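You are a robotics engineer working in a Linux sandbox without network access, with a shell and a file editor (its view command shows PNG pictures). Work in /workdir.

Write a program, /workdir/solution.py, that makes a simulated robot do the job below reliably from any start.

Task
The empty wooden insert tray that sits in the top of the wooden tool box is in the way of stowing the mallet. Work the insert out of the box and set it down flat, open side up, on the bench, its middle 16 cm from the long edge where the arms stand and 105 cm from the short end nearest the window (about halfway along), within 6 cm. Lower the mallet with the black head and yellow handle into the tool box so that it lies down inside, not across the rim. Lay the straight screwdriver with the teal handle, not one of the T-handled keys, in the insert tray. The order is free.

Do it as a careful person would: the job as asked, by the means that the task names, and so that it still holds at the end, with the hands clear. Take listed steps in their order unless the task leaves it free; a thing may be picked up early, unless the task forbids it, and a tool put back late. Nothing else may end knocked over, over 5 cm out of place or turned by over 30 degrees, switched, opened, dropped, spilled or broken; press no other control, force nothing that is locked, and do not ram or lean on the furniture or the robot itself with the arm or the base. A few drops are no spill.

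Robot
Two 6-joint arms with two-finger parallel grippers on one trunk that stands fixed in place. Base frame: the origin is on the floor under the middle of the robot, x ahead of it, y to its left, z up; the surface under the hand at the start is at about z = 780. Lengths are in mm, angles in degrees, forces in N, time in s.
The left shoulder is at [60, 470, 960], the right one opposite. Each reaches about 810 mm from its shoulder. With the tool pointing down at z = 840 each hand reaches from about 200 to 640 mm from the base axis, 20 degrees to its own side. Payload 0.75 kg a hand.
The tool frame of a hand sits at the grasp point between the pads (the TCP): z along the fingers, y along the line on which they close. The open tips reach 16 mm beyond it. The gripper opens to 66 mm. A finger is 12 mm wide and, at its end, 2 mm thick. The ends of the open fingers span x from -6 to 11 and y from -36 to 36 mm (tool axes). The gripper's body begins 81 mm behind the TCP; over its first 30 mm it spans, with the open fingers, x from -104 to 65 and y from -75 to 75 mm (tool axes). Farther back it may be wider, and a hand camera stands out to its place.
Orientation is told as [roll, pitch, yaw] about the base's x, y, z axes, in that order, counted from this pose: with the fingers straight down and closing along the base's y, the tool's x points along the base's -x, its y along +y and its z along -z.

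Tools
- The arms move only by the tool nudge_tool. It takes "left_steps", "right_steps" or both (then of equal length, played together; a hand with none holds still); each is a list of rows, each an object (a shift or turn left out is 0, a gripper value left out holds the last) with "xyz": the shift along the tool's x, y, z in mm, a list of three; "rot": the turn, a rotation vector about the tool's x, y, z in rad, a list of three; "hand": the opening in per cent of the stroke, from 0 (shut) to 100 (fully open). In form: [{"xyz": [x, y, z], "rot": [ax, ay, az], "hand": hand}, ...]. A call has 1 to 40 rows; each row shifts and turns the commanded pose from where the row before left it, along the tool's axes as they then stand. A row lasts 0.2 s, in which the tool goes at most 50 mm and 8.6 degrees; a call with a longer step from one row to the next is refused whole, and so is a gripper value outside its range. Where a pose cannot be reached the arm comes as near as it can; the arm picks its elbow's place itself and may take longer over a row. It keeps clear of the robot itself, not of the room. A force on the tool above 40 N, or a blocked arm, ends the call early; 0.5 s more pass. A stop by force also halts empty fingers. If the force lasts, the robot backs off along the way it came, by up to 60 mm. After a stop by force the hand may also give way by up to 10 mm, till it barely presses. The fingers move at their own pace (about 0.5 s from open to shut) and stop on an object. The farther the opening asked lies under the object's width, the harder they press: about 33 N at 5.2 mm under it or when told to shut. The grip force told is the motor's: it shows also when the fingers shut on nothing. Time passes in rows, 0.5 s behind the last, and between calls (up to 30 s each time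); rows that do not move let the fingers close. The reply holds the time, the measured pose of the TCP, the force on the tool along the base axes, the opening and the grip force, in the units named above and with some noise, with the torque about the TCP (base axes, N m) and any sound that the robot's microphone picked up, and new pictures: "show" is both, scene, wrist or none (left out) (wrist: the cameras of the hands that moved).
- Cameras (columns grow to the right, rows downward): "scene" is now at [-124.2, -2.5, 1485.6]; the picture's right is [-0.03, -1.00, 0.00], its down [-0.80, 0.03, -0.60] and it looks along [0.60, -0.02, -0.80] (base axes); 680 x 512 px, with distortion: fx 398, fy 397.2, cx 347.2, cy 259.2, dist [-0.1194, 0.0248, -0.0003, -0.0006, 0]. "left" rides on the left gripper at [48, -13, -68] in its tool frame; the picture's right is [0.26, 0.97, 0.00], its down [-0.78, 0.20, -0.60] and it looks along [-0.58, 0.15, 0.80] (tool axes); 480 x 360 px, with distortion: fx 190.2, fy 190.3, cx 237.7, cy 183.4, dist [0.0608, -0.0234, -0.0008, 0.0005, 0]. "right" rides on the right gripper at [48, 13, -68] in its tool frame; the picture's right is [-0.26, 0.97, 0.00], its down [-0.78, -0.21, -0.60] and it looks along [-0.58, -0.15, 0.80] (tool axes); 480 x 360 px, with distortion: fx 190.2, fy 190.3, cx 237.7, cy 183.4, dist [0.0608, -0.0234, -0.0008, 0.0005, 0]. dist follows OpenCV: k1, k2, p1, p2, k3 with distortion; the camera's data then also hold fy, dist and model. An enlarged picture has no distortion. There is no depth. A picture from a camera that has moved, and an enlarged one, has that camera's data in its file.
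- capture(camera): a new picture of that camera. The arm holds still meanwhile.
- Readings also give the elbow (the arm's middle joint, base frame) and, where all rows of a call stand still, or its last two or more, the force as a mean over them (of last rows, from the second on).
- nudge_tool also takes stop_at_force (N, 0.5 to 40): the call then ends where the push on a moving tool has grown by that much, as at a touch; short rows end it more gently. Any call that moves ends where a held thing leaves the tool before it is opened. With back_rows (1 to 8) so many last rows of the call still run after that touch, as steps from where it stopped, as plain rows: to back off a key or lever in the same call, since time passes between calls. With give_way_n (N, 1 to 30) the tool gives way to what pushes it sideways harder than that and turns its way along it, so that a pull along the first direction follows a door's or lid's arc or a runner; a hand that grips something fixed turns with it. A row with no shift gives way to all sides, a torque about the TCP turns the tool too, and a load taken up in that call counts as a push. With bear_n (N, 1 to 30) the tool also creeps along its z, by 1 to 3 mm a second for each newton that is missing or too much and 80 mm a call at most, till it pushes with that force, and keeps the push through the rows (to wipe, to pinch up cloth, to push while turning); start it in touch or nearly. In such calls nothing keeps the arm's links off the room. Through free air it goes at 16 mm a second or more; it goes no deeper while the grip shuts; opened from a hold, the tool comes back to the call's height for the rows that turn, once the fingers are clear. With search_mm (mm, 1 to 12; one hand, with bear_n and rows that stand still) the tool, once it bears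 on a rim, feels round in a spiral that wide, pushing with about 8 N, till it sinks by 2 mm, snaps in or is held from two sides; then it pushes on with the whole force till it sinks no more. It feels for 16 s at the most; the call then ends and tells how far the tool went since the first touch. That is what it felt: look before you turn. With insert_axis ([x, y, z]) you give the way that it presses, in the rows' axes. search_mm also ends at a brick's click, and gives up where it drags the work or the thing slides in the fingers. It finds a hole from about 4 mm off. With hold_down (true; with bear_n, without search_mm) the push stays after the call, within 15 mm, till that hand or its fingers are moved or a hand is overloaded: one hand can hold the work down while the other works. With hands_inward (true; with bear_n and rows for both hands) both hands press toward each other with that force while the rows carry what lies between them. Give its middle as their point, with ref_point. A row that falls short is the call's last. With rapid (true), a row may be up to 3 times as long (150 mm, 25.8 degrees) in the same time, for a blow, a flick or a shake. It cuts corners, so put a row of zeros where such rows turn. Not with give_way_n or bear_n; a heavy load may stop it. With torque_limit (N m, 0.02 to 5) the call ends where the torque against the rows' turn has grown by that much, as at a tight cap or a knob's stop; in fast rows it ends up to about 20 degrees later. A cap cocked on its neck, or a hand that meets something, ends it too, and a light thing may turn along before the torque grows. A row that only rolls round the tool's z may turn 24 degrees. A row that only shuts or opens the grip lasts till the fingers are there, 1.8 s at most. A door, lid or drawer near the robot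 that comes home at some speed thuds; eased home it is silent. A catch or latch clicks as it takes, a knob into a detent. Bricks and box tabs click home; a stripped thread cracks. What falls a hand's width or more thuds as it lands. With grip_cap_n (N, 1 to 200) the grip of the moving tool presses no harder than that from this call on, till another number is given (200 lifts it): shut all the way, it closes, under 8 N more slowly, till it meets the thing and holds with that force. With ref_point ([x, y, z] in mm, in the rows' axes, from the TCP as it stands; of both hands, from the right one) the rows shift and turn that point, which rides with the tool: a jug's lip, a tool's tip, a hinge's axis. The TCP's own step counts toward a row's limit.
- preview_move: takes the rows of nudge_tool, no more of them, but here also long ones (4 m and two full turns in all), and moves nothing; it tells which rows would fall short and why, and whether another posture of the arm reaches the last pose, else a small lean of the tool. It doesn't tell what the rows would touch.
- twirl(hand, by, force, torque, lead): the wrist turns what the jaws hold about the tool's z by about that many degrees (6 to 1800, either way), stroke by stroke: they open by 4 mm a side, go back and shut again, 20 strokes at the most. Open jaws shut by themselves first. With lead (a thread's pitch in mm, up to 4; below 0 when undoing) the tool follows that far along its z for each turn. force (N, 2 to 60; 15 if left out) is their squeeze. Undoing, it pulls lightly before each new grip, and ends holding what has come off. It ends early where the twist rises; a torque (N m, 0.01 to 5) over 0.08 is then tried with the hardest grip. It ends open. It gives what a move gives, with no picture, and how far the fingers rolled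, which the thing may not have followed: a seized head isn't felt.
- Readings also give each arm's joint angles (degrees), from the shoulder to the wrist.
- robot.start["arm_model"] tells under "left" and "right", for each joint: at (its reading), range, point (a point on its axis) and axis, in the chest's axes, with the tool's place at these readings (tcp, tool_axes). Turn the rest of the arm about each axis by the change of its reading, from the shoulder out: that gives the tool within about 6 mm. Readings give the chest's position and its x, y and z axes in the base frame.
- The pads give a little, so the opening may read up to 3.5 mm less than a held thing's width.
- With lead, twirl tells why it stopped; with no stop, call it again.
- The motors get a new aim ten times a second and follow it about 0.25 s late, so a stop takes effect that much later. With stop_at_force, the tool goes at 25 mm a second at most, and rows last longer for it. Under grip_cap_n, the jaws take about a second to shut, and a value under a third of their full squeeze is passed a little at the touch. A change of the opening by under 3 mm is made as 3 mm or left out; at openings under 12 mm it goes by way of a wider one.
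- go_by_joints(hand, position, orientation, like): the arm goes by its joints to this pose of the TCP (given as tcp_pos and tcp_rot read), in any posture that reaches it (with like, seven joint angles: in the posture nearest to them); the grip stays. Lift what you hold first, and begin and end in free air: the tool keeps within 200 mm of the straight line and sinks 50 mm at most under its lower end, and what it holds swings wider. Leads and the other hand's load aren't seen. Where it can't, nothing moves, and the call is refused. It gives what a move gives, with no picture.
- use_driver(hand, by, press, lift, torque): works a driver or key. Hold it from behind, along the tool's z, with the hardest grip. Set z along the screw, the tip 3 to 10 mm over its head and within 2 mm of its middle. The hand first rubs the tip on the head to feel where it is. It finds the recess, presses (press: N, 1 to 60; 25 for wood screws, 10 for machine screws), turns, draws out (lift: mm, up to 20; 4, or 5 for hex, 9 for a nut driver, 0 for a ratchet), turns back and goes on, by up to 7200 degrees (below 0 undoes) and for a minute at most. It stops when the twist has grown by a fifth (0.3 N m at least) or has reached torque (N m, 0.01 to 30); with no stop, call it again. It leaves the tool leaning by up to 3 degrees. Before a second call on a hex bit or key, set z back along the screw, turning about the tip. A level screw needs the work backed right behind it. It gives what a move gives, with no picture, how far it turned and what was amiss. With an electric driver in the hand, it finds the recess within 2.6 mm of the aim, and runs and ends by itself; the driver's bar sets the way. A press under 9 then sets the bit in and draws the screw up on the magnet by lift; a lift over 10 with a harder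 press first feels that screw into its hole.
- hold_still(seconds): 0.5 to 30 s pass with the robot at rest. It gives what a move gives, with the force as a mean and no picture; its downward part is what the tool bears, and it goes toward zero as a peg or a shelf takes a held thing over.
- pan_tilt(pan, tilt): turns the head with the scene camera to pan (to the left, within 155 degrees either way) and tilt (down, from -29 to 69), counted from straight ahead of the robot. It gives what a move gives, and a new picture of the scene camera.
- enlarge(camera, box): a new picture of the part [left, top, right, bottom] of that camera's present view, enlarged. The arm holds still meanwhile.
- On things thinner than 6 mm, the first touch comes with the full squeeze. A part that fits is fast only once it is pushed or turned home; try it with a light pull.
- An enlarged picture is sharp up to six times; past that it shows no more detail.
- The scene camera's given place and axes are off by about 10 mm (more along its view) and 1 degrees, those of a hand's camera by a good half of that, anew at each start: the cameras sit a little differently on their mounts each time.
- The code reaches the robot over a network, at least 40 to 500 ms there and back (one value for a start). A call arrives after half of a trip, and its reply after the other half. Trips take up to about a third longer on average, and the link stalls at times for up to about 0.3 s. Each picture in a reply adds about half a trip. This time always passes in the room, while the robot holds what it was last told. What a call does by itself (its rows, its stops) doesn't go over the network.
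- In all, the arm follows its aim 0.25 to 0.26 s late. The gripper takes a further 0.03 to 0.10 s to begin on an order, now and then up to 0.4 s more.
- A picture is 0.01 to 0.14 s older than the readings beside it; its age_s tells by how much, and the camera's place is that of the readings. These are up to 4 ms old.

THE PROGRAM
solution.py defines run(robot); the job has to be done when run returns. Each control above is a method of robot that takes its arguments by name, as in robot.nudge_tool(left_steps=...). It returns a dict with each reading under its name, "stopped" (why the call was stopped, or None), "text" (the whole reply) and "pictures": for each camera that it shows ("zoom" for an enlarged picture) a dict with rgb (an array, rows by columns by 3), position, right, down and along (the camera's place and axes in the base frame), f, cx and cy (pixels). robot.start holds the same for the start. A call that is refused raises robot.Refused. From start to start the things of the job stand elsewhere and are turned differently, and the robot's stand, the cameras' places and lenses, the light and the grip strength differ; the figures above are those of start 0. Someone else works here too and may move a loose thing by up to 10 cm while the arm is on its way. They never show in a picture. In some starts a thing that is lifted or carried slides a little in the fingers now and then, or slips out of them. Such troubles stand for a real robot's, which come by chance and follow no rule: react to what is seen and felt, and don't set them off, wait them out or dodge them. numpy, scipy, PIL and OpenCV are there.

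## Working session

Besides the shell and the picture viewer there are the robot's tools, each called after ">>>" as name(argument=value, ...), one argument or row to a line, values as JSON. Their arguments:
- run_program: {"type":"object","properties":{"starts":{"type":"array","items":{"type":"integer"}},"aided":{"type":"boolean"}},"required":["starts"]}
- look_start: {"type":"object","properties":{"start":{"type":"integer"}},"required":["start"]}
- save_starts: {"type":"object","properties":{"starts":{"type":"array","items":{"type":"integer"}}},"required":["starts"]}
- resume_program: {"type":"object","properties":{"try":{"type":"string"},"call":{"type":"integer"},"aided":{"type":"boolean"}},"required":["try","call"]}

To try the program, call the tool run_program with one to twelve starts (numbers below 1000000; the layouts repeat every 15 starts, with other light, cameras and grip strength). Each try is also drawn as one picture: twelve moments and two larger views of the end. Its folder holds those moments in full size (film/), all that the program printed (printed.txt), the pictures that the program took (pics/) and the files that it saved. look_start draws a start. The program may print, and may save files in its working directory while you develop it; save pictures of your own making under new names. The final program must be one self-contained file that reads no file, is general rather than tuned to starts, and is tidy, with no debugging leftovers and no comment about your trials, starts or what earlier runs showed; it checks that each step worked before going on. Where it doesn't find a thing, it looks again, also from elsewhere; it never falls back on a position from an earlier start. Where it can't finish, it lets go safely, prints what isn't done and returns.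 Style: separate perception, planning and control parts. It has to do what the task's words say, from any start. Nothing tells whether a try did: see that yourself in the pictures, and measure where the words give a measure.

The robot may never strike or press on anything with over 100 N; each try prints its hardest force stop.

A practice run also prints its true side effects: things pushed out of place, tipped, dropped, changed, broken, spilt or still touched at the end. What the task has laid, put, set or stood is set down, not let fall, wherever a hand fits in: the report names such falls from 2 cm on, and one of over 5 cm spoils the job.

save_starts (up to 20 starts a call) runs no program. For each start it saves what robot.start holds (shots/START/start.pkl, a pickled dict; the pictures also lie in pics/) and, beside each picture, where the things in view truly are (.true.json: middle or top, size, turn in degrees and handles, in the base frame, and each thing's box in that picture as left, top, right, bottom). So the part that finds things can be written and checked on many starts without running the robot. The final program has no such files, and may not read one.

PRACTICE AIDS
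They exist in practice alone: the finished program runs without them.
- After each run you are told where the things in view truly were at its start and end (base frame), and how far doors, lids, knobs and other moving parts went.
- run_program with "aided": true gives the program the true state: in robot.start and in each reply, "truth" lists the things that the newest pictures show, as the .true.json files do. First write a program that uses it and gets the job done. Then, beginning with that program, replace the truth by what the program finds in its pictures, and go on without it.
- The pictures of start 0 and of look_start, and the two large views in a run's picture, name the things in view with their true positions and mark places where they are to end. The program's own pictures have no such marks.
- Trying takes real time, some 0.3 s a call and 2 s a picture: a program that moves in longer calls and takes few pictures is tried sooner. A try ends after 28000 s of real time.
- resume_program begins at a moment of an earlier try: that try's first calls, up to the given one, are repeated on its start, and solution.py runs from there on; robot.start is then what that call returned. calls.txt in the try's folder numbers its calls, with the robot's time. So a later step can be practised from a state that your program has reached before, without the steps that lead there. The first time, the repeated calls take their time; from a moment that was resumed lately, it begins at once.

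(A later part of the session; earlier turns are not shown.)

```bash
cd /workdir && cat src/34_tools.py src/36_observer.py
```

```text
# ----------------------------------------------------------------------------
# Perception: the mallet and the screwdriver
# ----------------------------------------------------------------------------

YELLOW, DARK, TEAL = range(3)
TOOL_AREA = ((STAND_FRONT, 920.0), (-760.0, 760.0))


class Silhouette:
    """Spots along the outline of a thing made of painted rods, where its paint should stand out from what is beside it.

    Each rod is (start, end, radius, paint, the ends that stand free).
    """

    def __init__(self, rods):
        rows = []
        for start, end, radius, paint, free_ends in rods:
            start, end = np.array(start, float), np.array(end, float)
            axis, count = unit(end - start), max(1, round(np.linalg.norm(end - start) / 12))
            for share, side, gap in itertools.product((np.arange(count) + 0.5) / count, (-1, 1), (0.25, 0.7)):
                rows.append((*(start + share * (end - start)), *axis, side * radius, 0, side, 0, gap * radius, paint))
            for (way, point), side, gap in itertools.product(((-1, start), (1, end)), (-0.4, 0.4), (0.3, 0.7, 1.3)):
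                bulge = way * radius * (way in free_ends)
                rows.append((*point, *axis, side * radius, bulge, 0, way, gap * min(radius, 12), paint))
        rows = np.array(rows)
        self.centres, self.axes, self.paint = rows[:, :3], rows[:, 3:6], rows[:, 11].astype(int)
        self.side, self.bulge, self.out_side, self.out_along, self.gap = rows[:, 6:11].T[..., None]

    def contrasts(self, view, sight, positions, turns):
        """For each pose and spot, how well the paint stands out (-1 to 1), and whether the spot is in sight."""
        turns = (view.pose.R.T @ turns).transpose(0, 2, 1)
        centres, axes = self.centres @ turns + view.pose.local(positions)[:, None], self.axes @ turns
        rays = unit(centres)
        across = np.cross(axes, rays)
        sine = np.linalg.norm(across, axis=-1, keepdims=True) + 1e-6
        across /= sine
        slant = np.minimum(np.sqrt(np.maximum(1 - sine ** 2, 0)) / sine, 1.5)
        edge = centres + self.side * across + self.bulge * slant * axes
        outward = (self.out_side * across + self.out_along * axes) * np.maximum(self.gap, 1.5 * centres[..., 2:] / view.focal[0])
        values, seen = [], True
        for q in (edge - outward, edge + outward):
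            uv = view.pixels(q)
            seen = seen & view.within(sight, q, uv)
            values.append(view.sample(view.paints, uv)[:, np.arange(len(self.paint)), self.paint])
        step = values[0] - values[1]
        return step / (0.8 + np.abs(step)), seen

    def scores(self, sights, positions, turns):
        """From 0 to 1, how well the thing shows at each pose in some (view, sight) pairs."""
        total, count = 0.0, 0.25 * len(self.paint)
        for view, sight in sights:
            contrast, seen = self.contrasts(view, sight, positions, turns)
            total, count = total + (contrast * seen).sum(axis=1), count + seen.sum(axis=1)
        return total / count

    def fit(self, sights, frame, offset, sigma, rounds=6, count=160):
        """Shifts and turns the frame along its own axes, by about sigma, till the thing at that offset shows best."""
        rng = np.random.default_rng(0)
        sigma = np.array(sigma, float)
        mean, spread = np.zeros(6), np.diag((sigma > 0) * 1.0)
        for _ in range(rounds):
            steps = mean + rng.normal(size=(count, 6)) @ spread.T * (sigma > 0)
            steps[0] = mean
            turns = frame.R @ Rotation.from_rotvec(np.radians((steps * sigma)[:, 3:])).as_matrix()
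            scores = self.scores(sights, frame.apply((steps * sigma)[:, :3]) + turns @ offset.p, turns @ offset.R)
            best = steps[np.argsort(0.003 * (steps ** 2).sum(axis=1) - scores)[:count // 8]]
            mean, spread = best.mean(axis=0), 1.2 * np.linalg.cholesky(np.cov(best.T) + 1e-3 * np.eye(6))
        pose = frame @ Pose.small(mean * sigma) @ offset
        return pose, float(self.scores(sights, pose.p[None], pose.R[None])[0])


def along_x(part, paint, free_ends=()):
    return (part[0], 0, 0), (part[1], 0, 0), part[2], paint, free_ends


class ToolFinder:
    """Finds a tool that lies level: roughly by the paint of its handle, then exactly by its outline."""

    CLEAR_PAINT = 0.28

    def __init__(self, rods, parts, lying, lookalikes):
        self.whole, self.handle, self.lying = Silhouette(rods), Silhouette(rods[:1]), lying
        self.shape, self.lookalikes = Turnery(parts), lookalikes
        start, end, self.radius, self.paint, _ = rods[0]
        self.span = start[0], end[0]
        self.middle = Pose((np.mean(self.span), 0, 0))

    def seeds(self, view, sight, z, count=30):
        """Points on a level, a handle's width apart, that are richest in the handle's paint."""
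        xs, ys = np.meshgrid(np.arange(*TOOL_AREA[0], 3.0), np.arange(*TOOL_AREA[1], 3.0))
        points = np.dstack([xs, ys, np.full_like(xs, z)])
        q = view.pose.local(points)
        uv = view.pixels(q)
        paint = np.tanh(0.4 * view.sample(view.paints, uv)[..., self.paint]) * view.within(sight, q, uv)
        rich = cv2.GaussianBlur(paint, (0, 0), self.radius / 6) - cv2.GaussianBlur(paint, (0, 0), self.radius / 1.2)
        seeds = []
        while len(seeds) < count and rich.max() > 0.06:
            row, column = np.unravel_index(rich.argmax(), rich.shape)
            seeds.append(points[row, column])
            cv2.circle(rich, (int(column), int(row)), 11, 0.0, -1)
        return np.reshape(seeds, (-1, 3))

    def guesses(self, sights, floor):
        """Rough poses, the likeliest first."""
        level = self.lying(0, 0, 0, floor)
        seeds = np.concatenate([self.seeds(*pair, (level @ self.middle).p[2]) for pair in sights])
        yaws = np.arange(0, 180, 6.0)
        spins = np.array([turn(UP, yaw) @ level.R for yaw in yaws])
        options = []
        for seed in seeds:
            yaw = yaws[self.handle.scores(sights, seed - spins @ self.middle.p, spins).argmax()]
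            poses = [self.lying(*(seed - direction(way) * along)[:2], way, floor)
                     for way in (yaw, yaw + 180) for along in np.arange(*self.span, 8.0)]
            scores = self.whole.scores(sights, np.array([p.p for p in poses]), np.array([p.R for p in poses]))
            options.append((scores.max(), poses[scores.argmax()]))
        return [pose for score, pose in sorted(options, key=lambda option: -option[0]) if score > 0.1]

    def refit(self, sights, pose, floor, spread=6.0):
        pose = self.lying(*pose.p[:2], pose.yaw, floor)
        frame = Pose.flat(*(pose @ self.middle).p, pose.yaw)
        return self.whole.fit(sights, frame, frame.inverse() @ pose, (1.5 * spread, spread, 0, 0, 0, 0.7 * spread))

    def search(self, sights, floor):
        """Different (pose, score) pairs, the best first, enough to hold the tool besides its lookalikes."""
        found = []
        for guess in self.guesses(sights, floor):
            if len(found) <= self.lookalikes and all((guess @ self.middle).gap(pose @ self.middle)[0] > 30 for pose, _ in found):
                found.append(self.refit(sights, guess, floor))
        return sorted(found, key=lambda fit: -fit[1])

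    def confirm(self, sights, others, guess, sigma, pivot):
        """Fits the outline in the view that shows most of it; returns the pose, and how well outline and paint show."""
        view, sight = max(sights, key=lambda pair: len(self.shape.shown(pair[0], guess, others)))
        pose, edges = fit_shape([view], self.shape, others, guess, sigma, pivot, 200)
        paint = self.whole.scores([(view, sight)], pose.p[None], pose.R[None])[0]
        return pose, (edges or 0.0) * float(np.clip(paint / self.CLEAR_PAINT, 0, 1))


MALLET_FINDER = ToolFinder([along_x(SHAFT, YELLOW), along_x(GRIP, DARK), along_x(CAP, YELLOW, (1,)),
                            ((0, -HEAD_HALF, 0), (0, HEAD_HALF, 0), HEAD_RADIUS, DARK, (-1, 1))], MALLET_PARTS, lying_mallet, 2)
DRIVER_FINDER = ToolFinder([along_x(HANDLE, TEAL, (-1, 1))], DRIVER_PARTS, lying_driver, 6)
FINDERS = {"mallet": MALLET_FINDER, "screwdriver": DRIVER_FINDER}


def blade_scores(view, sight, positions, turns):
    """From 0 to 1, how clearly a thin rod shows on each stretch of the blade and not past its tip; -1 where it is hidden."""
    line = np.outer(np.r_[np.linspace(BLADE[0] + 3, BLADE[1] - 10, 36), BLADE[1] + np.linspace(10, 28, 9)], (1, 0, 0))
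    q = view.pose.local(line @ turns.transpose(0, 2, 1) + positions[:, None])
    aside = unit(np.cross(q[:, -1:] - q[:, :1], q)) * np.maximum(BLADE[2] + 1.5, 2.0 * q[..., 2:] / view.focal[0])
    left, middle, right = (view.sample(view.shade, view.pixels(q + side * aside)).mean(axis=-1).reshape(-1, 5, 9)
                           for side in (-1, 0, 1))
    one, other = np.median(middle - left, axis=2), np.median(middle - right, axis=2)
    ridge = np.minimum(np.abs(one), np.abs(other)) * (one * other > 0)
    seen = view.within(sight, q, view.pixels(q)).reshape(-1, 5, 9).all(axis=2)
    weakest = np.maximum(np.where(seen, ridge, 1.0)[:, :4].min(axis=1) - (ridge * seen)[:, 4], 0)
    return np.where(seen[:, :4].sum(axis=1) >= 3, weakest / (weakest + 0.05), -1.0)


def with_blade(sights, handle):
    """The pose near a handle's at which handle and blade together show best, and the blade's score there."""
    poses = [handle @ Pose.flat(0, aside, 0, swing) for aside in np.arange(-4, 4.1, 1.0) for swing in np.arange(-20, 20.1, 0.8)]
    positions, turns = np.array([pose.p for pose in poses]), np.array([pose.R for pose in poses])
    blades = np.max([blade_scores(*pair, positions, turns) for pair in sights], axis=0)
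    best = np.argmax(DRIVER_FINDER.whole.scores(sights, positions, turns) + 0.5 * np.maximum(blades, 0))
    return poses[best], float(blades[best])


def weigh_screwdriver(sights, others, handle, known):
    """The screwdriver's pose if a handle is its own, and how much speaks for that; known is its former pose, or None."""
    paint, ways = DRIVER_FINDER.whole.scores(sights, handle.p[None], handle.R[None])[0], []
    for way in (0, 180):
        guess, blade = with_blade(sights, handle @ Pose.flat(0, 0, 0, way))
        pose, edges = DRIVER_FINDER.confirm(sights, others, guess, (5, 3, 0, 0, 0, 2.5), guess @ Pose((30, 0, 0)))
        distance, angle = guess.gap(known) if known else (np.inf, np.inf)
        alike, hidden = distance < 130 and angle < 45, blade < 0
        rank = (edges or 0.6) + 0.5 * (0.25 if hidden else blade) + 0.15 * alike
        evidence = paint + 0.7 * max(blade - 0.55, 0) + 0.14 * (distance + angle < 35 and (hidden or blade > 0.25))
        ways.append((rank, hidden and not alike, pose if edges else guess, evidence))
    _, _, pose, evidence = max(ways, key=lambda way: way[0])
    return pose, None if all(way[1] for way in ways) else evidence


# ----------------------------------------------------------------------------
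# Perception: keeping the scene and the cameras' errors up to date
# ----------------------------------------------------------------------------

HEAD_ERROR = (10, 10, 20, 1, 1, 1)
MOUNT_ERROR = (4, 4, 4, 0.5, 0.5, 0.5)
HAND_ERROR, HAND_DRIFT = (8, 8, 8, 3, 3, 3), (3, 3, 3, 1.5, 1.5, 1.5)
LYING_DRIFT = (6, 6, 0, 0, 0, 2)
FAINT_PAINT, CLEAR_MALLET, SURE_MALLET, CLEAR_DRIVER = 0.22, 0.48, 0.65, 0.59
TELLING_SCALE = 0.55  # pixels per mm


class Observer:
    """Turns the robot's replies into views, and views into the poses of the things."""

    def __init__(self, models, scene):
        self.models, self.scene = models, scene
        self.head_error = Pose()

    def view(self, reply, camera):
        screens = list(STAND_BLOCKS)
        for side, model in self.models.items():
            screens += model.fingers(reply) + (model.links(reply) if side != camera else [])
        picture = reply["pictures"][camera]
        if camera == "scene":
            return View(picture, told_pose(picture) @ self.head_error, screens)
        return View(picture, self.models[camera].tool(reply) @ self.models[camera].camera, screens)

    def enlarged(self, view, picture):
        """The view of an enlarged part of a view of the head's camera."""
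        told = view.pose @ self.head_error.inverse()
        return View(picture, view.pose @ told.inverse() @ told_pose(picture), placed(view.screens, view.pose))

    def landmarks(self, view, held=()):
        """The edges of the box and the tray that show in a view."""
        blocks = self.scene.blocks() + list(held)
        return np.concatenate([visible_pieces(view, self.scene.poses[name].apply(pieces), Pose(), blocks)
                               for name, pieces in (("box", BOX.pieces), ("tray", TRAY.pieces)) if name in self.scene.poses])

    def calibrate_mount(self, side, replies):
        """Finds where a hand's camera sits by its pictures of the fingers."""
        model = self.models[side]
        measures = [(self.view(reply, side),
                     lambda x, p=edge_pieces(finger_edges(side, model.opening(reply)), 8): model.camera.led(Pose.small(x)).local(p))
                    for reply in replies]
        x, score, _ = fit_edges(measures, MOUNT_ERROR, 300)
        if score > GOOD_FIT:
            model.camera = model.camera.led(Pose.small(x))

    def calibrate_hand(self, side, reply, sigma=HAND_DRIFT, held=()):
        """Finds where a hand truly is by what its camera sees of the box and the tray; tells whether it could."""
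        model, view = self.models[side], self.view(reply, side)
        tool, pieces = model.tool(reply), self.landmarks(view, held)
        if len(pieces) < 12:
            return False
        x, score, _ = fit_edges([(view, lambda x: (tool @ Pose.small(x) @ model.camera).local(pieces))], sigma, 400)
        if score > GOOD_FIT:
            model.correct(reply, tool @ Pose.small(x))
        return score > GOOD_FIT

    def calibrate_head(self, reply, box_sigma):
        """Fits the error of the head's camera along with the box's pose; returns how well the edges fit."""
        view, box = self.view(reply, "scene"), self.scene.poses["box"]
        pieces = box.local(self.landmarks(view))
        if len(pieces) < 30:
            return 0.0

        def moved(x):
            return box @ Pose.flat(x[6], x[7], 0, x[8])

        x, score, _ = fit_edges([(view, lambda x: (view.pose @ Pose.small(x)).local(moved(x).apply(pieces)))],
                                (*HEAD_ERROR, *box_sigma), 400)
        self.head_error = self.head_error @ Pose.small(x)
        self.scene.move("box", moved(x))
        return score

    def calibrate(self, reply, start):
        """Finds the box in a reply's head picture, and by it the errors of that camera and of the hands."""
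        trials = []
        for guess in box_guesses([self.view(reply, "scene")]):
            self.head_error, self.scene.poses = Pose(), {"box": guess}
            trials.append((self.calibrate_head(reply, (15, 15, 2)), self.head_error, self.scene.poses))
        score, self.head_error, self.scene.poses = max(trials, key=lambda trial: trial[0])
        if score < 0.45:
            self.head_error, self.scene.poses = Pose(), {}
            return False
        self.locate_tray([self.view(reply, "scene")])
        self.calibrate_head(reply, (5, 5, 0.5))
        offsets = [self.models[side].tool(start).p - read_pose(start, side).p
                   for side in SIDES if self.calibrate_hand(side, start, HAND_ERROR)]
        if offsets:
            shift = np.sum(offsets, axis=0) / (len(offsets) + 0.2) * [1, 1, 0]
            self.scene.move("box", self.scene.poses["box"].shifted(-shift))
            self.calibrate_head(reply, (0.1, 0.1, 0.5))
            for model in self.models.values():
                model.offset = np.zeros(3)
                self.calibrate_hand(model.side, start, HAND_DRIFT)
        return True

    def locate(self, name, views, held=()):
        """Brings a thing's pose up to date; tells whether it was seen. Held blocks may hide parts of it."""
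        method = {"box": self.locate_box, "tray": self.locate_tray, "mallet": self.locate_mallet,
                  "screwdriver": self.locate_screwdriver}[name]
        return method(views, list(held))

    def locate_box(self, views, held=()):
        def fit(guess, sigma):
            self.scene.move("box", guess)
            return fit_shape(views, BOX, self.scene.blocks("box") + list(held), guess, sigma)

        known = self.scene.poses["box"]
        box = best_fit([fit(known, LYING_DRIFT)], 0.62) or best_fit(
            [fit(guess, (12, 12, 0, 0, 0, 2)) for guess in [known] + box_guesses(views)], 0.5)
        self.scene.move("box", box or known)
        return box is not None

    def locate_tray(self, views, held=()):
        box, others = self.scene.poses["box"], self.scene.blocks("tray") + list(held)
        known = self.scene.poses.get("tray")

        def fit(guesses, sigma=LYING_DRIFT, least=GOOD_FIT):
            return best_fit([fit_shape(views, TRAY, others, guess, sigma) for guess in guesses if guess], least)

        def level_poses():
            yield fit([known]) if known and known.tilt < 0.5 and not self.scene.tray_at_box else None
            yield fit([find_seated_tray(views, box)], (1, 3, 0, 0, 0, 0.4), 0.45)
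            yield fit([guess for guess in tray_guesses(views, others) if not self.scene.holds("box", guess.p, 90)])

        if "tray" in self.scene.fallen:
            tray = find_fallen_tray(views, box, others, self.scene.fallen["tray"], list(filter(None, level_poses())), known)
        else:
            tray = next(filter(None, level_poses()), None)
        if tray:
            self.scene.poses["tray"] = tray
        return tray is not None

    def sights(self, name, views, held=()):
        blocks = [block.grown(1.5) for block in self.scene.blocks(name) + list(held)]
        return [(view, view.sight(blocks)) for view in views]

    def candidates(self, name, sights):
        """Different poses that a tool may have by its paint, each on the floor under it, the likeliest first."""
        finder, found = FINDERS[name], []
        rough = [self.scene.poses[name]] if name in self.scene.poses else []
        for floor in [BENCH_Z] + ([self.scene.poses["tray"].p[2] + TRAY_WALL] if self.scene.tray_seated else []):
            rough += [pose for pose, _ in finder.search(sights, floor)]
        fits = [finder.refit(sights, pose, self.scene.floor_under((pose @ finder.middle).p), 4.0) for pose in rough]
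        for pose, score in sorted(fits, key=lambda fit: -fit[1]):
            if score > FAINT_PAINT and all(sum(pose.gap(other)) > 25 for other in found):
                found.append(pose)
        return found

    def suspects(self, name, view):
        """The middles of the handles of what might be a tool in a view."""
        return [(pose @ FINDERS[name].middle).p for pose in self.candidates(name, self.sights(name, [view]))]

    def fit_mallet(self, views, held, sigma, pivot=None):
        """The mallet's pose, free by sigma about the pivot or else its middle; None if it doesn't show."""
        sights, others = self.sights("mallet", views, held), self.scene.blocks("mallet") + list(held)

        def confirm(guess):
            return MALLET_FINDER.confirm(sights, others, guess, sigma, Pose(pivot or (guess @ MALLET_FINDER.middle).p))

        known = [self.scene.poses["mallet"]] if "mallet" in self.scene.poses else []
        rough = best_fit([confirm(guess) for guess in known + self.candidates("mallet", sights)[:3]], 0.3)
        least = SURE_MALLET if self.scene.lies_in("mallet", "box") else CLEAR_MALLET
        return rough and best_fit([confirm(rough @ Pose((along, 0, 0))) for along in (0, -12, 12)], least)

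    def locate_mallet(self, views, held=()):
        mallet = self.fit_mallet(views, held, LYING_DRIFT)
        if mallet:
            self.scene.poses["mallet"] = mallet
        return mallet is not None

    def locate_by_hand(self, name, side, reply):
        """Finds a tool with a hand's camera alone. What keeps the mallet from lying flat on the bench is that hand's error."""
        view, tool = self.view(reply, side), self.models[side].tool(reply)
        if name != "mallet":
            return self.locate(name, [view])
        mallet = self.fit_mallet([view], (), HAND_ERROR, tuple(tool.p))
        if mallet and not self.scene.holds("box", mallet.p, BOX_WALL):
            level = lying_mallet(0, 0, mallet.yaw)
            motion = Pose(tool.p, level.R @ mallet.R.T) @ Pose(-tool.p)
            motion = motion.shifted(UP * (level.p[2] - motion.apply(mallet.p)[2]))
            distance, angle = tool.gap(motion @ tool)
            if distance > 25 or angle > 12:
                return False
            self.models[side].correct(reply, motion @ tool)
            mallet = motion @ mallet
        if mallet:
            self.scene.poses["mallet"] = mallet
        return mallet is not None

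    def locate_screwdriver(self, views, held=()):
        """Tells the screwdriver from the keys by its handle's outline, seen from near, and by the blade in line with it."""
        sights, others = self.sights("screwdriver", views, held), self.scene.blocks("screwdriver") + list(held)
        known = self.scene.poses.get("screwdriver")
        driver = best_fit([weigh_screwdriver(sights, others, handle, known) for handle in self.candidates("screwdriver", sights)
                           if max(view.scale(handle.p) for view in views) > TELLING_SCALE], CLEAR_DRIVER)
        if driver:
            self.scene.poses["screwdriver"] = driver
        return driver is not None

    def held_tray(self, views, tool, held):
        """Where the held tray is in the tool frame, starting from where it is thought to be."""
        fit = fit_shape(views, TRAY, self.scene.blocks("tray"), tool @ held, (6, 4, 6, 3, 4, 1.5), starts=300)
        return tool.inverse() @ (best_fit([fit], 0.45) or tool @ held)

    def held_tool(self, name, views, tool, held):
        """Where a held tool is in the tool frame, and the hand's true pose, by views from the head and from that hand.

        A tool can slide between the pads and swing about the line on which they close. The hand's camera
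        tells how it may lie; the head's camera decides between these, and shows the hand's error.
        """
        finder, others, before = FINDERS[name], self.scene.blocks(name), tool @ held
        pinch = Pose(before.apply(held.inverse().p * [1, 0, 0]), tool.R)
        sights, shaft = self.sights(name, views[:1]), Pose(tool.p, before.R)

        def surprise(start, end):
            distance, angle = pinch.gap(end @ start.inverse() @ pinch)
            return 0.006 * distance + 0.004 * angle

        fits = [fit_shape(views[1:], finder.shape, others, before, (2, 1, 2, 2, 1.5, 1.5), pinch)]
        for swing, slide in itertools.product(range(-30, 31, 10), (0, -12, 12)):
            guess = pinch @ Pose(R=turn([0, 1, 0], swing)) @ pinch.inverse() @ before @ Pose((slide, 0, 0))
            fits.append(fit_shape(views[1:], finder.shape, others, guess, (5, 0.7, 3, 2, 3, 1), pinch, 100))
        fits = [(pose, score - surprise(before, pose)) for pose, score in fits if score] + [(before, 0.45)]
        options = []
        for pose, score in fits[:1] + sorted(fits, key=lambda fit: -fit[1]):
            if len(options) < 4 and all(sum(pose.gap(option[1])) > 8 for option in options):
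                seen, clarity = finder.confirm(sights, others, pose, (5, 5, 5, 0, 2, 3), shaft)
                clarity = clarity - surprise(pose, seen)
                options.append((score + max(clarity, 0.3) + 0.1 * (not options), pose, seen if clarity > 0.5 else pose))
        _, pose, seen = max(options, key=lambda option: option[0])
        return tool.inverse() @ pose, seen @ pose.inverse() @ tool
```

```bash
cd /workdir && cat src/60_grasps.py
```

```text
# ----------------------------------------------------------------------------
# Planning: how to take each thing and where to put it
# ----------------------------------------------------------------------------

LEAST_EASE = 0.2
FINGER_ROOM = 62.0
CARRY_GAPS = {"tray": 22.0, "mallet": 32.0, "screwdriver": 15.0}
WORK_WIDTH = 1120.0  # the stretch of the bench before the robot over which the hands move
BALANCE = 54.0  # along the mallet's handle
LANE, HANDY_AHEAD = 250.0, 80.0  # the mallet lies handy in a lane along the box's end, a little beyond the box's middle
FAR_LEANS = [lean for lean in itertools.product(range(-48, 49, 8), repeat=2) if np.hypot(*lean) < 58]


@dataclass
class Pick:
    """A grip: the jaws come in opened so far from that distance and shut at tool.

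    The thing then has the pose held in the tool frame. A thin part does not show in the jaws' opening,
    and the fingertips may feel for the floor only where that is firm.
    """
    tool: Pose
    held: Pose
    opening: float
    distance: float
    cost: float
    thin: bool = False
    firm: bool = True

    @property
    def ready(self):
        return backed(self.tool, self.distance)


@dataclass
class Place:
    """Poses of the thing: above its place, and at rest."""
    above: Pose
    rest: Pose
    cost: float


def pinching(point, yaw, pitch, roll, opening, floor):
    """A leaning tool with its lowest fingertip on the floor and the middle of its pads on either side of the point."""
    tool = leaning_tool(point, yaw, pitch, roll)
    tool = tool.shifted(UP * (floor - tool.apply(fingertips(opening))[:, 2].min()))
    pinch = tool.apply((PAD_MIDDLE, 0, 0))
    pinch += tool.R[:, 2] * (pinch[2] - point[2]) / -tool.R[2, 2]
    return tool.shifted((point - pinch) * [1, 1, 0])


def tray_picks(scene, offsets=(0,)):
    """Pinches on a wall, so far from its middle, with the tool leaning along that wall."""
    tray = scene.poses["tray"]
    firm = scene.tray_seated or (tray.tilt < 3 and not scene.tray_at_box)
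    floor, distance, most_lean = (TRAY_WALL, 55.0, 35) if firm else (TRAY_WALL - 1, 80.0, 50)
    for side, offset, flip, pitch in itertools.product(range(4), offsets, (0, 180), range(-most_lean, most_lean + 1, 5)):
        middle = direction(90 * side) * (TRAY_HALF[side % 2] - TRAY_WALL / 2) + direction(90 * side + 90) * offset
        tool = pinching(middle + (TRAY_WALL + TRAY_HEIGHT) / 2 * UP, 90 * side + 90 + flip, pitch, 0, 0, floor)
        cost = 0.004 * abs(pitch) + 0.002 * abs(offset) + 0.03 * (side % 2 == 0) + 0.05 * (tray.R @ tool.R[:, 0] @ (1, 0, 0) > 0.5)
        twist = abs(tray.R @ direction(90 * side + 90) @ UP)  # of the tray's weight across the narrow pads
        yield Pick(tray @ tool, tool.inverse(), 40.0, distance, cost + 0.6 * twist ** 2, firm=firm)


def tray_pulls(scene):
    return tray_picks(scene, (0, -25, 25, -45, 45, -60, 60))


def tray_lift(scene):
    """The motion that lifts the tray clear; over the box it ends level and in line with the ledges."""
    box, tray = scene.poses["box"], scene.poses["tray"]
    if not scene.tray_at_box:
        return [Pose(25 * UP + 20 * tray.R[:, 2])]
    local = box.inverse() @ tray
    return [box @ Pose.flat(0, local.p[1], BOX_HEIGHT + 28, 180 * round(local.yaw / 180)) @ tray.inverse()]


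def tray_slide(scene):
    """How far the seated tray must slide along the ledges to leave finger room at the end that faces its goal."""
    box = scene.poses["box"]
    toward = np.sign(box.local(scene.tray_goal)[1])
    room = BOX_INNER[1] - TRAY_HALF[1] - toward * box.local(scene.poses["tray"].p)[1]
    return -toward * max(FINGER_ROOM - room, 0.0) * box.R[:, 1]


def best_shift(scene, name, cost):
    """Of the shifts over the bench that bring a thing up against nothing, the one with the lowest cost."""
    points, walls = scene.poses[name].apply(skin(SHAPES[name], 12)), scene.blocks(name) + STAND_BLOCKS
    shifts = [direction(way) * length for way in range(0, 360, 15) for length in (25, 40, 55, 75, 100)]
    for shift in sorted(shifts + [np.zeros(3)], key=cost):
        gaps = Room.nearest(walls, points + np.linspace(0, 1, 11)[:, None, None] * shift)
        if gaps.min() > min(gaps[0] - 2, 12):
            return shift


def crowding(handle, blocks):
    """How much room the blocks take from fingers that are to grip the screwdriver's handle at that pose."""
    return max(0.0, FINGER_ROOM - 12 - Room.nearest(blocks, handle.apply(skin(DRIVER_BLOCKS[:1], 12))[None])[0])


def tray_aside(scene):
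    """The shift that takes the tray away from the screwdriver, and little from its goal."""
    tray, driver = scene.poses["tray"], scene.poses["screwdriver"]
    return best_shift(scene, "tray", lambda shift: crowding(driver, placed(TRAY_BLOCKS, tray.shifted(shift)))
                      + 0.3 * np.linalg.norm(tray.p + shift - scene.tray_goal) + 0.1 * np.linalg.norm(shift))


def tray_places(scene):
    """Near the goal, and leaving the fingers room beside a screwdriver that lies close."""
    goal, yaw = scene.tray_goal, scene.bench.yaw
    offsets = [(x, y) for x in (-24, -12, 0, 12, 24) for y in (-24, -12, 0, 12, 24) if np.hypot(x, y) < 36]
    for (x, y), quarter in itertools.product(offsets, range(4)):
        rest = Pose(goal + scene.bench.R @ (x, y, 0), turn(UP, yaw + 90 * quarter))
        cost = (np.hypot(x, y) / 60) ** 2 + 0.1 * abs(wrap(rest.yaw - scene.poses["tray"].yaw)) / 90
        if "screwdriver" in scene.poses and not scene.lies_in("screwdriver", "tray"):
            cost += 0.01 * max(0.0, 60 - TRAY_BLOCKS[0].placed(rest).distance(scene.poses["screwdriver"].p))
        yield Place(rest.shifted(60 * UP), rest, cost)


def mallet_pinches(scene, alongs, skews, leans, opening):
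    """Pinches on the mallet's handle that keep the fingers off its head."""
    mallet, fingers = scene.poses["mallet"], skin(finger_blocks(opening), 8)
    for along, flip, skew, (pitch, roll) in itertools.product(alongs, (0, 180), skews, leans):
        tool = pinching(mallet.apply((along, 0, 0)), mallet.yaw + flip + skew, pitch, roll, opening, mallet.p[2] - HEAD_RADIUS)
        x, y, z = mallet.local(tool.apply(fingers)).T
        gap = np.maximum(np.hypot(x, z) - HEAD_RADIUS, np.abs(y) - HEAD_HALF).min()
        if gap > 2:
            cost = 0.003 * abs(pitch) + 0.00008 * roll ** 2 + 0.008 * abs(skew) + 0.03 * max(0.0, 7 - gap)
            yield along, Pick(tool, tool.inverse() @ mallet, opening, 70.0, cost)


def mallet_picks(scene):
    """Grips near the mallet's balance point that fit into the box."""
    leans = [(pitch, 0) for pitch in range(-35, 36, 5)]
    for along, pick in mallet_pinches(scene, (BALANCE, BALANCE + 4, BALANCE + 9), (0,), leans, 62.0):
        yield replace(pick, cost=pick.cost + 0.015 * (along - BALANCE))


def mallet_slide(scene):
    """The shift that brings the mallet nearest to lying handy, keeping it clear and within a lane along the box's end."""
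    box, mallet = scene.poses["box"], scene.poses["mallet"]
    grip, points = mallet.apply((BALANCE, 0, 0)), mallet.apply(skin(MALLET_BLOCKS, 25))
    side = np.sign(box.local(grip)[1])
    full = (box.apply((HANDY_AHEAD, side * (BOX_HALF[1] + LANE / 2), 0)) - grip) * [1, 1, 0]
    full[0] = min(0.0, max(full[0], STAND_FRONT + 40 - points[:, 0].min()))
    shifts = [full * (x, y, 0) for x, y in itertools.product(np.linspace(0, 1, 9), repeat=2)]
    for shift in sorted(shifts, key=lambda shift: np.linalg.norm(full - shift)):
        way = points + np.linspace(0, 1, 20)[:, None, None] * shift
        gaps, out = Room.nearest(scene.blocks("mallet"), way), (side * box.local(way)[..., 1]).max(axis=1)
        if gaps.min() > min(gaps[0] - 4, 25) and out[-1] <= max(out[0] + 4, BOX_HALF[1] + LANE):
            return shift
    return np.zeros(3)


def mallet_pulls(scene):
    """Grips for drawing the mallet over the bench. As it is not lifted, they may lean far and lie anywhere on the handle."""
    for along, pick in mallet_pinches(scene, (BALANCE, 64, 80, 150, 220), (0, -12, 12, -25, 25), FAR_LEANS, 44.0):
        yield replace(pick, cost=pick.cost + 0.002 * (along - BALANCE))


def mallet_places(scene):
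    """Lengthwise in the box; where the reach is short the head dips in first."""
    box = scene.poses["box"]
    middle = (CAP[1] - HEAD_RADIUS) / 2
    for end, shift, across, dip, skew in itertools.product((90, -90), (0, 8, -8), (0, -10), (0, 10, 20, 30), (0, -6, 6)):
        head = direction(end) * shift + (across, 0, 0) - direction(end + skew) * middle
        rest = box @ lying_mallet(head[0], head[1], end + skew, BOX_FLOOR)
        above = Pose(rest.p, rest.R @ turn([0, 1, 0], -dip - MALLET_DROOP))
        above.p[2] = box.p[2] + BOX_HEIGHT + HEAD_RADIUS + 25
        yield Place(above, rest, 0.004 * (abs(shift) + abs(across) + dip + 2 * abs(skew)))


def driver_pinches(scene, alongs, skews, leans):
    """Pinches on the screwdriver; jaws that come in askew turn it as they shut."""
    driver = scene.poses["screwdriver"]
    for along, flip, skew, (pitch, roll) in itertools.product(alongs, (0, 180), skews, leans):
        point, on_blade = driver.apply((along, 0, 0)), along > HANDLE[1]
        opening = 22.0 if on_blade else 46.0 if roll == 0 else 36.0
        tool = pinching(point, driver.yaw + flip + skew, pitch, roll, opening, driver.p[2] - HANDLE[2])
        turned = Pose(point - direction(driver.yaw + skew) * along, turn(UP, driver.yaw + skew))
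        cost = 0.003 * abs(pitch) + 0.0009 * roll ** 2 + 0.00025 * skew ** 2 + 0.004 * abs(along - 6)
        yield Pick(tool, tool.inverse() @ turned, opening, 60.0, cost, on_blade)


def driver_picks(scene):
    leans = list(itertools.product(range(-40, 41, 10), (0, -10, 10, -18, 18)))
    return driver_pinches(scene, (6, -18, 22), (0, -15, 15, -30, 30), leans)


def driver_slide(scene):
    """The shift that brings the screwdriver near the tray and yet leaves it free."""
    driver, blocks = scene.poses["screwdriver"], scene.blocks("screwdriver")
    return best_shift(scene, "screwdriver", lambda shift: crowding(driver.shifted(shift), blocks)
                      + 0.2 * np.linalg.norm(driver.p + shift - scene.tray_goal) + 0.1 * np.linalg.norm(shift))


def driver_pulls(scene):
    """Grips for drawing the screwdriver over the bench, also by its blade."""
    leans = list(itertools.product(range(-56, 57, 8), (0, -10, 10, -20, 20)))
    return driver_pinches(scene, (-22, 22, 65, 100), (0, -20, 20), leans)


def driver_places(scene):
    tray = scene.poses["tray"]
    middle = (BLADE[1] + HANDLE[0]) / 2
    for yaw, shift in itertools.product(range(0, 360, 15), (0, 15, -15)):
        origin = direction(yaw) * (shift - middle)
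        rest = tray @ lying_driver(origin[0], origin[1], yaw, TRAY_WALL)
        yield Place(rest.shifted(40 * UP), rest, 0.003 * abs(shift) + 0.001 * abs(wrap(yaw - 45, 90)))


@dataclass
class Errand:
    """A way to move a thing, by functions of the scene: the grips, the motions that follow, and the places, if it is lifted."""
    name: str
    picks: Callable
    motions: Callable
    places: Callable = None


def lifting(height):
    return lambda scene: [Pose(height * UP)]


def sliding(shift_for):
    return lambda scene: [Pose(shift_for(scene))]


PLACE_TRAY = Errand("tray", tray_picks, tray_lift, tray_places)
SLIDE_TRAY = Errand("tray", tray_pulls, sliding(tray_slide))
DRAW_TRAY_ASIDE = Errand("tray", tray_pulls, sliding(tray_aside))
STOW_MALLET = Errand("mallet", mallet_picks, lifting(40.0), mallet_places)
DRAW_MALLET = Errand("mallet", mallet_pulls, sliding(mallet_slide))
LAY_DRIVER = Errand("screwdriver", driver_picks, lifting(46.0), driver_places)
DRAW_DRIVER = Errand("screwdriver", driver_pulls, sliding(driver_slide))


class Chances:
    """Points over the bench, each weighted by the chance that a missing thing lies there."""

    def __init__(self, scene, name, head, shoulders):
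        self.blocks, self.hints = scene.blocks(name), []
        points = np.array([(x, y, BENCH_Z + 20) for x in range(220, 820, 30) for y in range(-600, 600, 30)], float)
        self.points = points[np.min([np.linalg.norm(points - shoulder, axis=1) for shoulder in shoulders], axis=0) < 740]
        unseen = ~head.shows(self.points, self.blocks) & ~np.array([scene.holds("box", point, 25) for point in self.points])
        self.weights = 0.15 + 0.6 * unseen

    def hint(self, point, spread, weight):
        """Adds weight around a point, unless that has been done before."""
        if all(np.linalg.norm(point - hint) > 40 for hint in self.hints):
            self.hints.append(point)
            cloud = (*point[:2], BENCH_Z + 20) + np.random.default_rng(0).normal(0, (spread, spread, 0), (80, 3))
            self.points, self.weights = np.concatenate([self.points, cloud]), np.r_[self.weights, np.full(80, weight / 80)]

    def rule_out(self, view):
        self.weights = self.weights * (1 - 0.85 * view.clarity(self.points, self.blocks))


class Planner:
    """Chooses grips, places, viewpoints and routes for one arm."""

    def __init__(self, model, scene):
        self.model, self.scene = model, scene

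    def surroundings(self, name, at):
        """Splits what surrounds a thing at a place into walls, and surfaces that it may rest on."""
        walls, close = list(STAND_BLOCKS), [BENCH_BLOCK]
        for other, pose in self.scene.others(name).items():
            blocks = placed(SHAPES[other], pose)
            if other == "box" and pose.local(at.p)[2] > BOX_HEIGHT - 10:
                close, blocks = close + blocks, []
            elif other in ("box", "tray") and self.scene.holds(other, at.p):
                close.append(blocks.pop(0))
            walls += blocks
        return walls, close

    @staticmethod
    def load(name, held):
        return held.apply(skin(SHAPES[name], 25))

    def pick_ease(self, errand, pick, way, wanted):
        name, lifts = errand.name, errand.places is not None
        walls, close = self.surroundings(name, self.scene.poses[name])
        thing = placed(SHAPES[name], self.scene.poses[name])
        inside = [block for other in self.scene.contents(name) for block in placed(SHAPES[other], self.scene.poses[other])]
        ease = Room(self.model, walls + inside, close + thing, pick.opening).ease([pick.ready, pick.tool], wanted)
        if ease <= wanted:
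            return ease
        room = Room(self.model, walls, close, pick.opening, ample_reach=LIFTING_REACH if lifts and name == "mallet" else AMPLE_REACH)
        return min(ease, room.ease([pick.tool] + way + ([] if lifts else [backed(way[-1], pick.distance)]), wanted))

    def winding(self, start, goal):
        """The cost of the wrist's roll between two tool poses, which has to go the long way round its end stop."""
        first, last = (self.model.joints(tool.p[None], tool.R[None])[0][0, -1] for tool in (start, goal))
        return 0.002 * max(0.0, abs(last - first) - 130)

    def best_place(self, errand, held, start, limit=np.inf, per_mm=0.0):
        """The place with the lowest price for a tool that starts at that pose, and that price; lack of room counts toward it."""
        best, load, grip = None, self.load(errand.name, held), held.inverse()
        rooms = {}
        for place in sorted(errand.places(self.scene), key=lambda place: place.cost):
            cost = place.cost + per_mm * sum(start.gap(place.above @ grip))
            cost += self.winding(start, place.above @ grip) if cost < limit else 0.0
            if cost >= limit:
                continue
            key = tuple(self.scene.holds(case, place.rest.p) for case in ("box", "tray"))
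            if key not in rooms:
                rooms[key] = Room(self.model, *self.surroundings(errand.name, place.rest), 40.0, load)
            wanted = max(LEAST_EASE, 1 + cost - limit)
            ease = rooms[key].ease([place.above @ grip, place.rest @ grip], wanted)
            if ease > wanted:
                best, limit = place, cost + 1 - ease
        return best, limit

    def best_pick(self, errand, near=None):
        """The grip that best serves both taking the thing and putting it in one of its places, and its price."""
        options, motions = [], errand.motions(self.scene)
        reach_only = Room(self.model, [])
        for pick in errand.picks(self.scene):
            way = [motion @ pick.tool for motion in motions]
            reach = min(1.0, reach_only.reach(Track([pick.ready, pick.tool] + way, 100.0)).min())
            cost = pick.cost + (0.0 if near is None else 0.002 * sum(near.gap(pick.ready)))
            if reach > LEAST_EASE:
                options.append((cost + 1 - reach, cost, pick, way))
        best, limit, tried = None, np.inf, 0
        for bound, cost, pick, way in sorted(options, key=lambda option: option[0]):
            if bound >= limit or tried > (15 if best else 60):
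                break
            ease = self.pick_ease(errand, pick, way, max(LEAST_EASE, 1 + cost - limit))
            price = cost + 1 - ease
            if ease <= LEAST_EASE or price >= limit:
                continue
            tried += 1
            place, extra = self.best_place(errand, pick.held, way[-1], limit - price) if errand.places else (True, 0.0)
            if place:
                best, limit = pick, price + extra
        return best, limit

    def route(self, start, goal, opening, name=None, held=None):
        """A way between two tool poses, or None; name and held tell what is carried.

        A load is kept low, so that it would not fall far, and the tray stays in line with the box while it is over it.
        """
        walls = STAND_BLOCKS + [BENCH_BLOCK] + self.scene.blocks(name)
        room = Room(self.model, walls, (), opening, held and self.load(name, held))
        stops = [start, goal]
        if name == "tray" and self.scene.holds("box", (start @ held).p):
            along = self.scene.poses["box"].R[:, 1]
            stops.insert(1, start.shifted(along * (along @ ((goal @ held).p - (start @ held).p))))
        legs = [name and Router(room, a, b, CARRY_GAPS[name]).lowest() for a, b in zip(stops, stops[1:])]
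        if all(legs):
            return [start] + [pose for leg in legs for pose in leg[1:]]
        return Router(room, start, goal, 18.0).roomiest(90) or Router(room, start, goal, 8.0).roomiest(150)

    def viewpoint(self, view, points, weights):
        """The tool pose from which the hand's camera, which took that view, sees the points best, and its worth."""
        room, blocks = Room(self.model, STAND_BLOCKS + self.scene.blocks()), self.scene.blocks()
        camera = copy.copy(view)
        camera.screens = [block.grown(4) for block in placed(finger_blocks(STROKE), self.model.camera.inverse())]
        best, most = None, 0.0
        for way, reach, height, spin, pitch in itertools.product(
                range(-60, 61, 15), (300, 400, 480, 550), (200, 280), (-60, 0, 60, 140, -140), (0, 20)):
            position = self.model.shoulder * [1, 1, 0] + direction(way) * reach + (BENCH_Z + height) * UP
            tool = leaning_tool(position, way + 180, pitch) @ Pose.flat(0, 0, 0, spin)
            if abs(position[1]) > WORK_WIDTH / 2 or room.reach(Track([tool]))[0] < 0.6:
                continue
            camera.pose = tool @ self.model.camera
            worth = weights @ camera.clarity(points, blocks) * (1 - 0.001 * abs(spin))
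            if worth > most and room.gap(Track([tool]))[0] > 50:
                best, most = tool, worth
        return best, most
```

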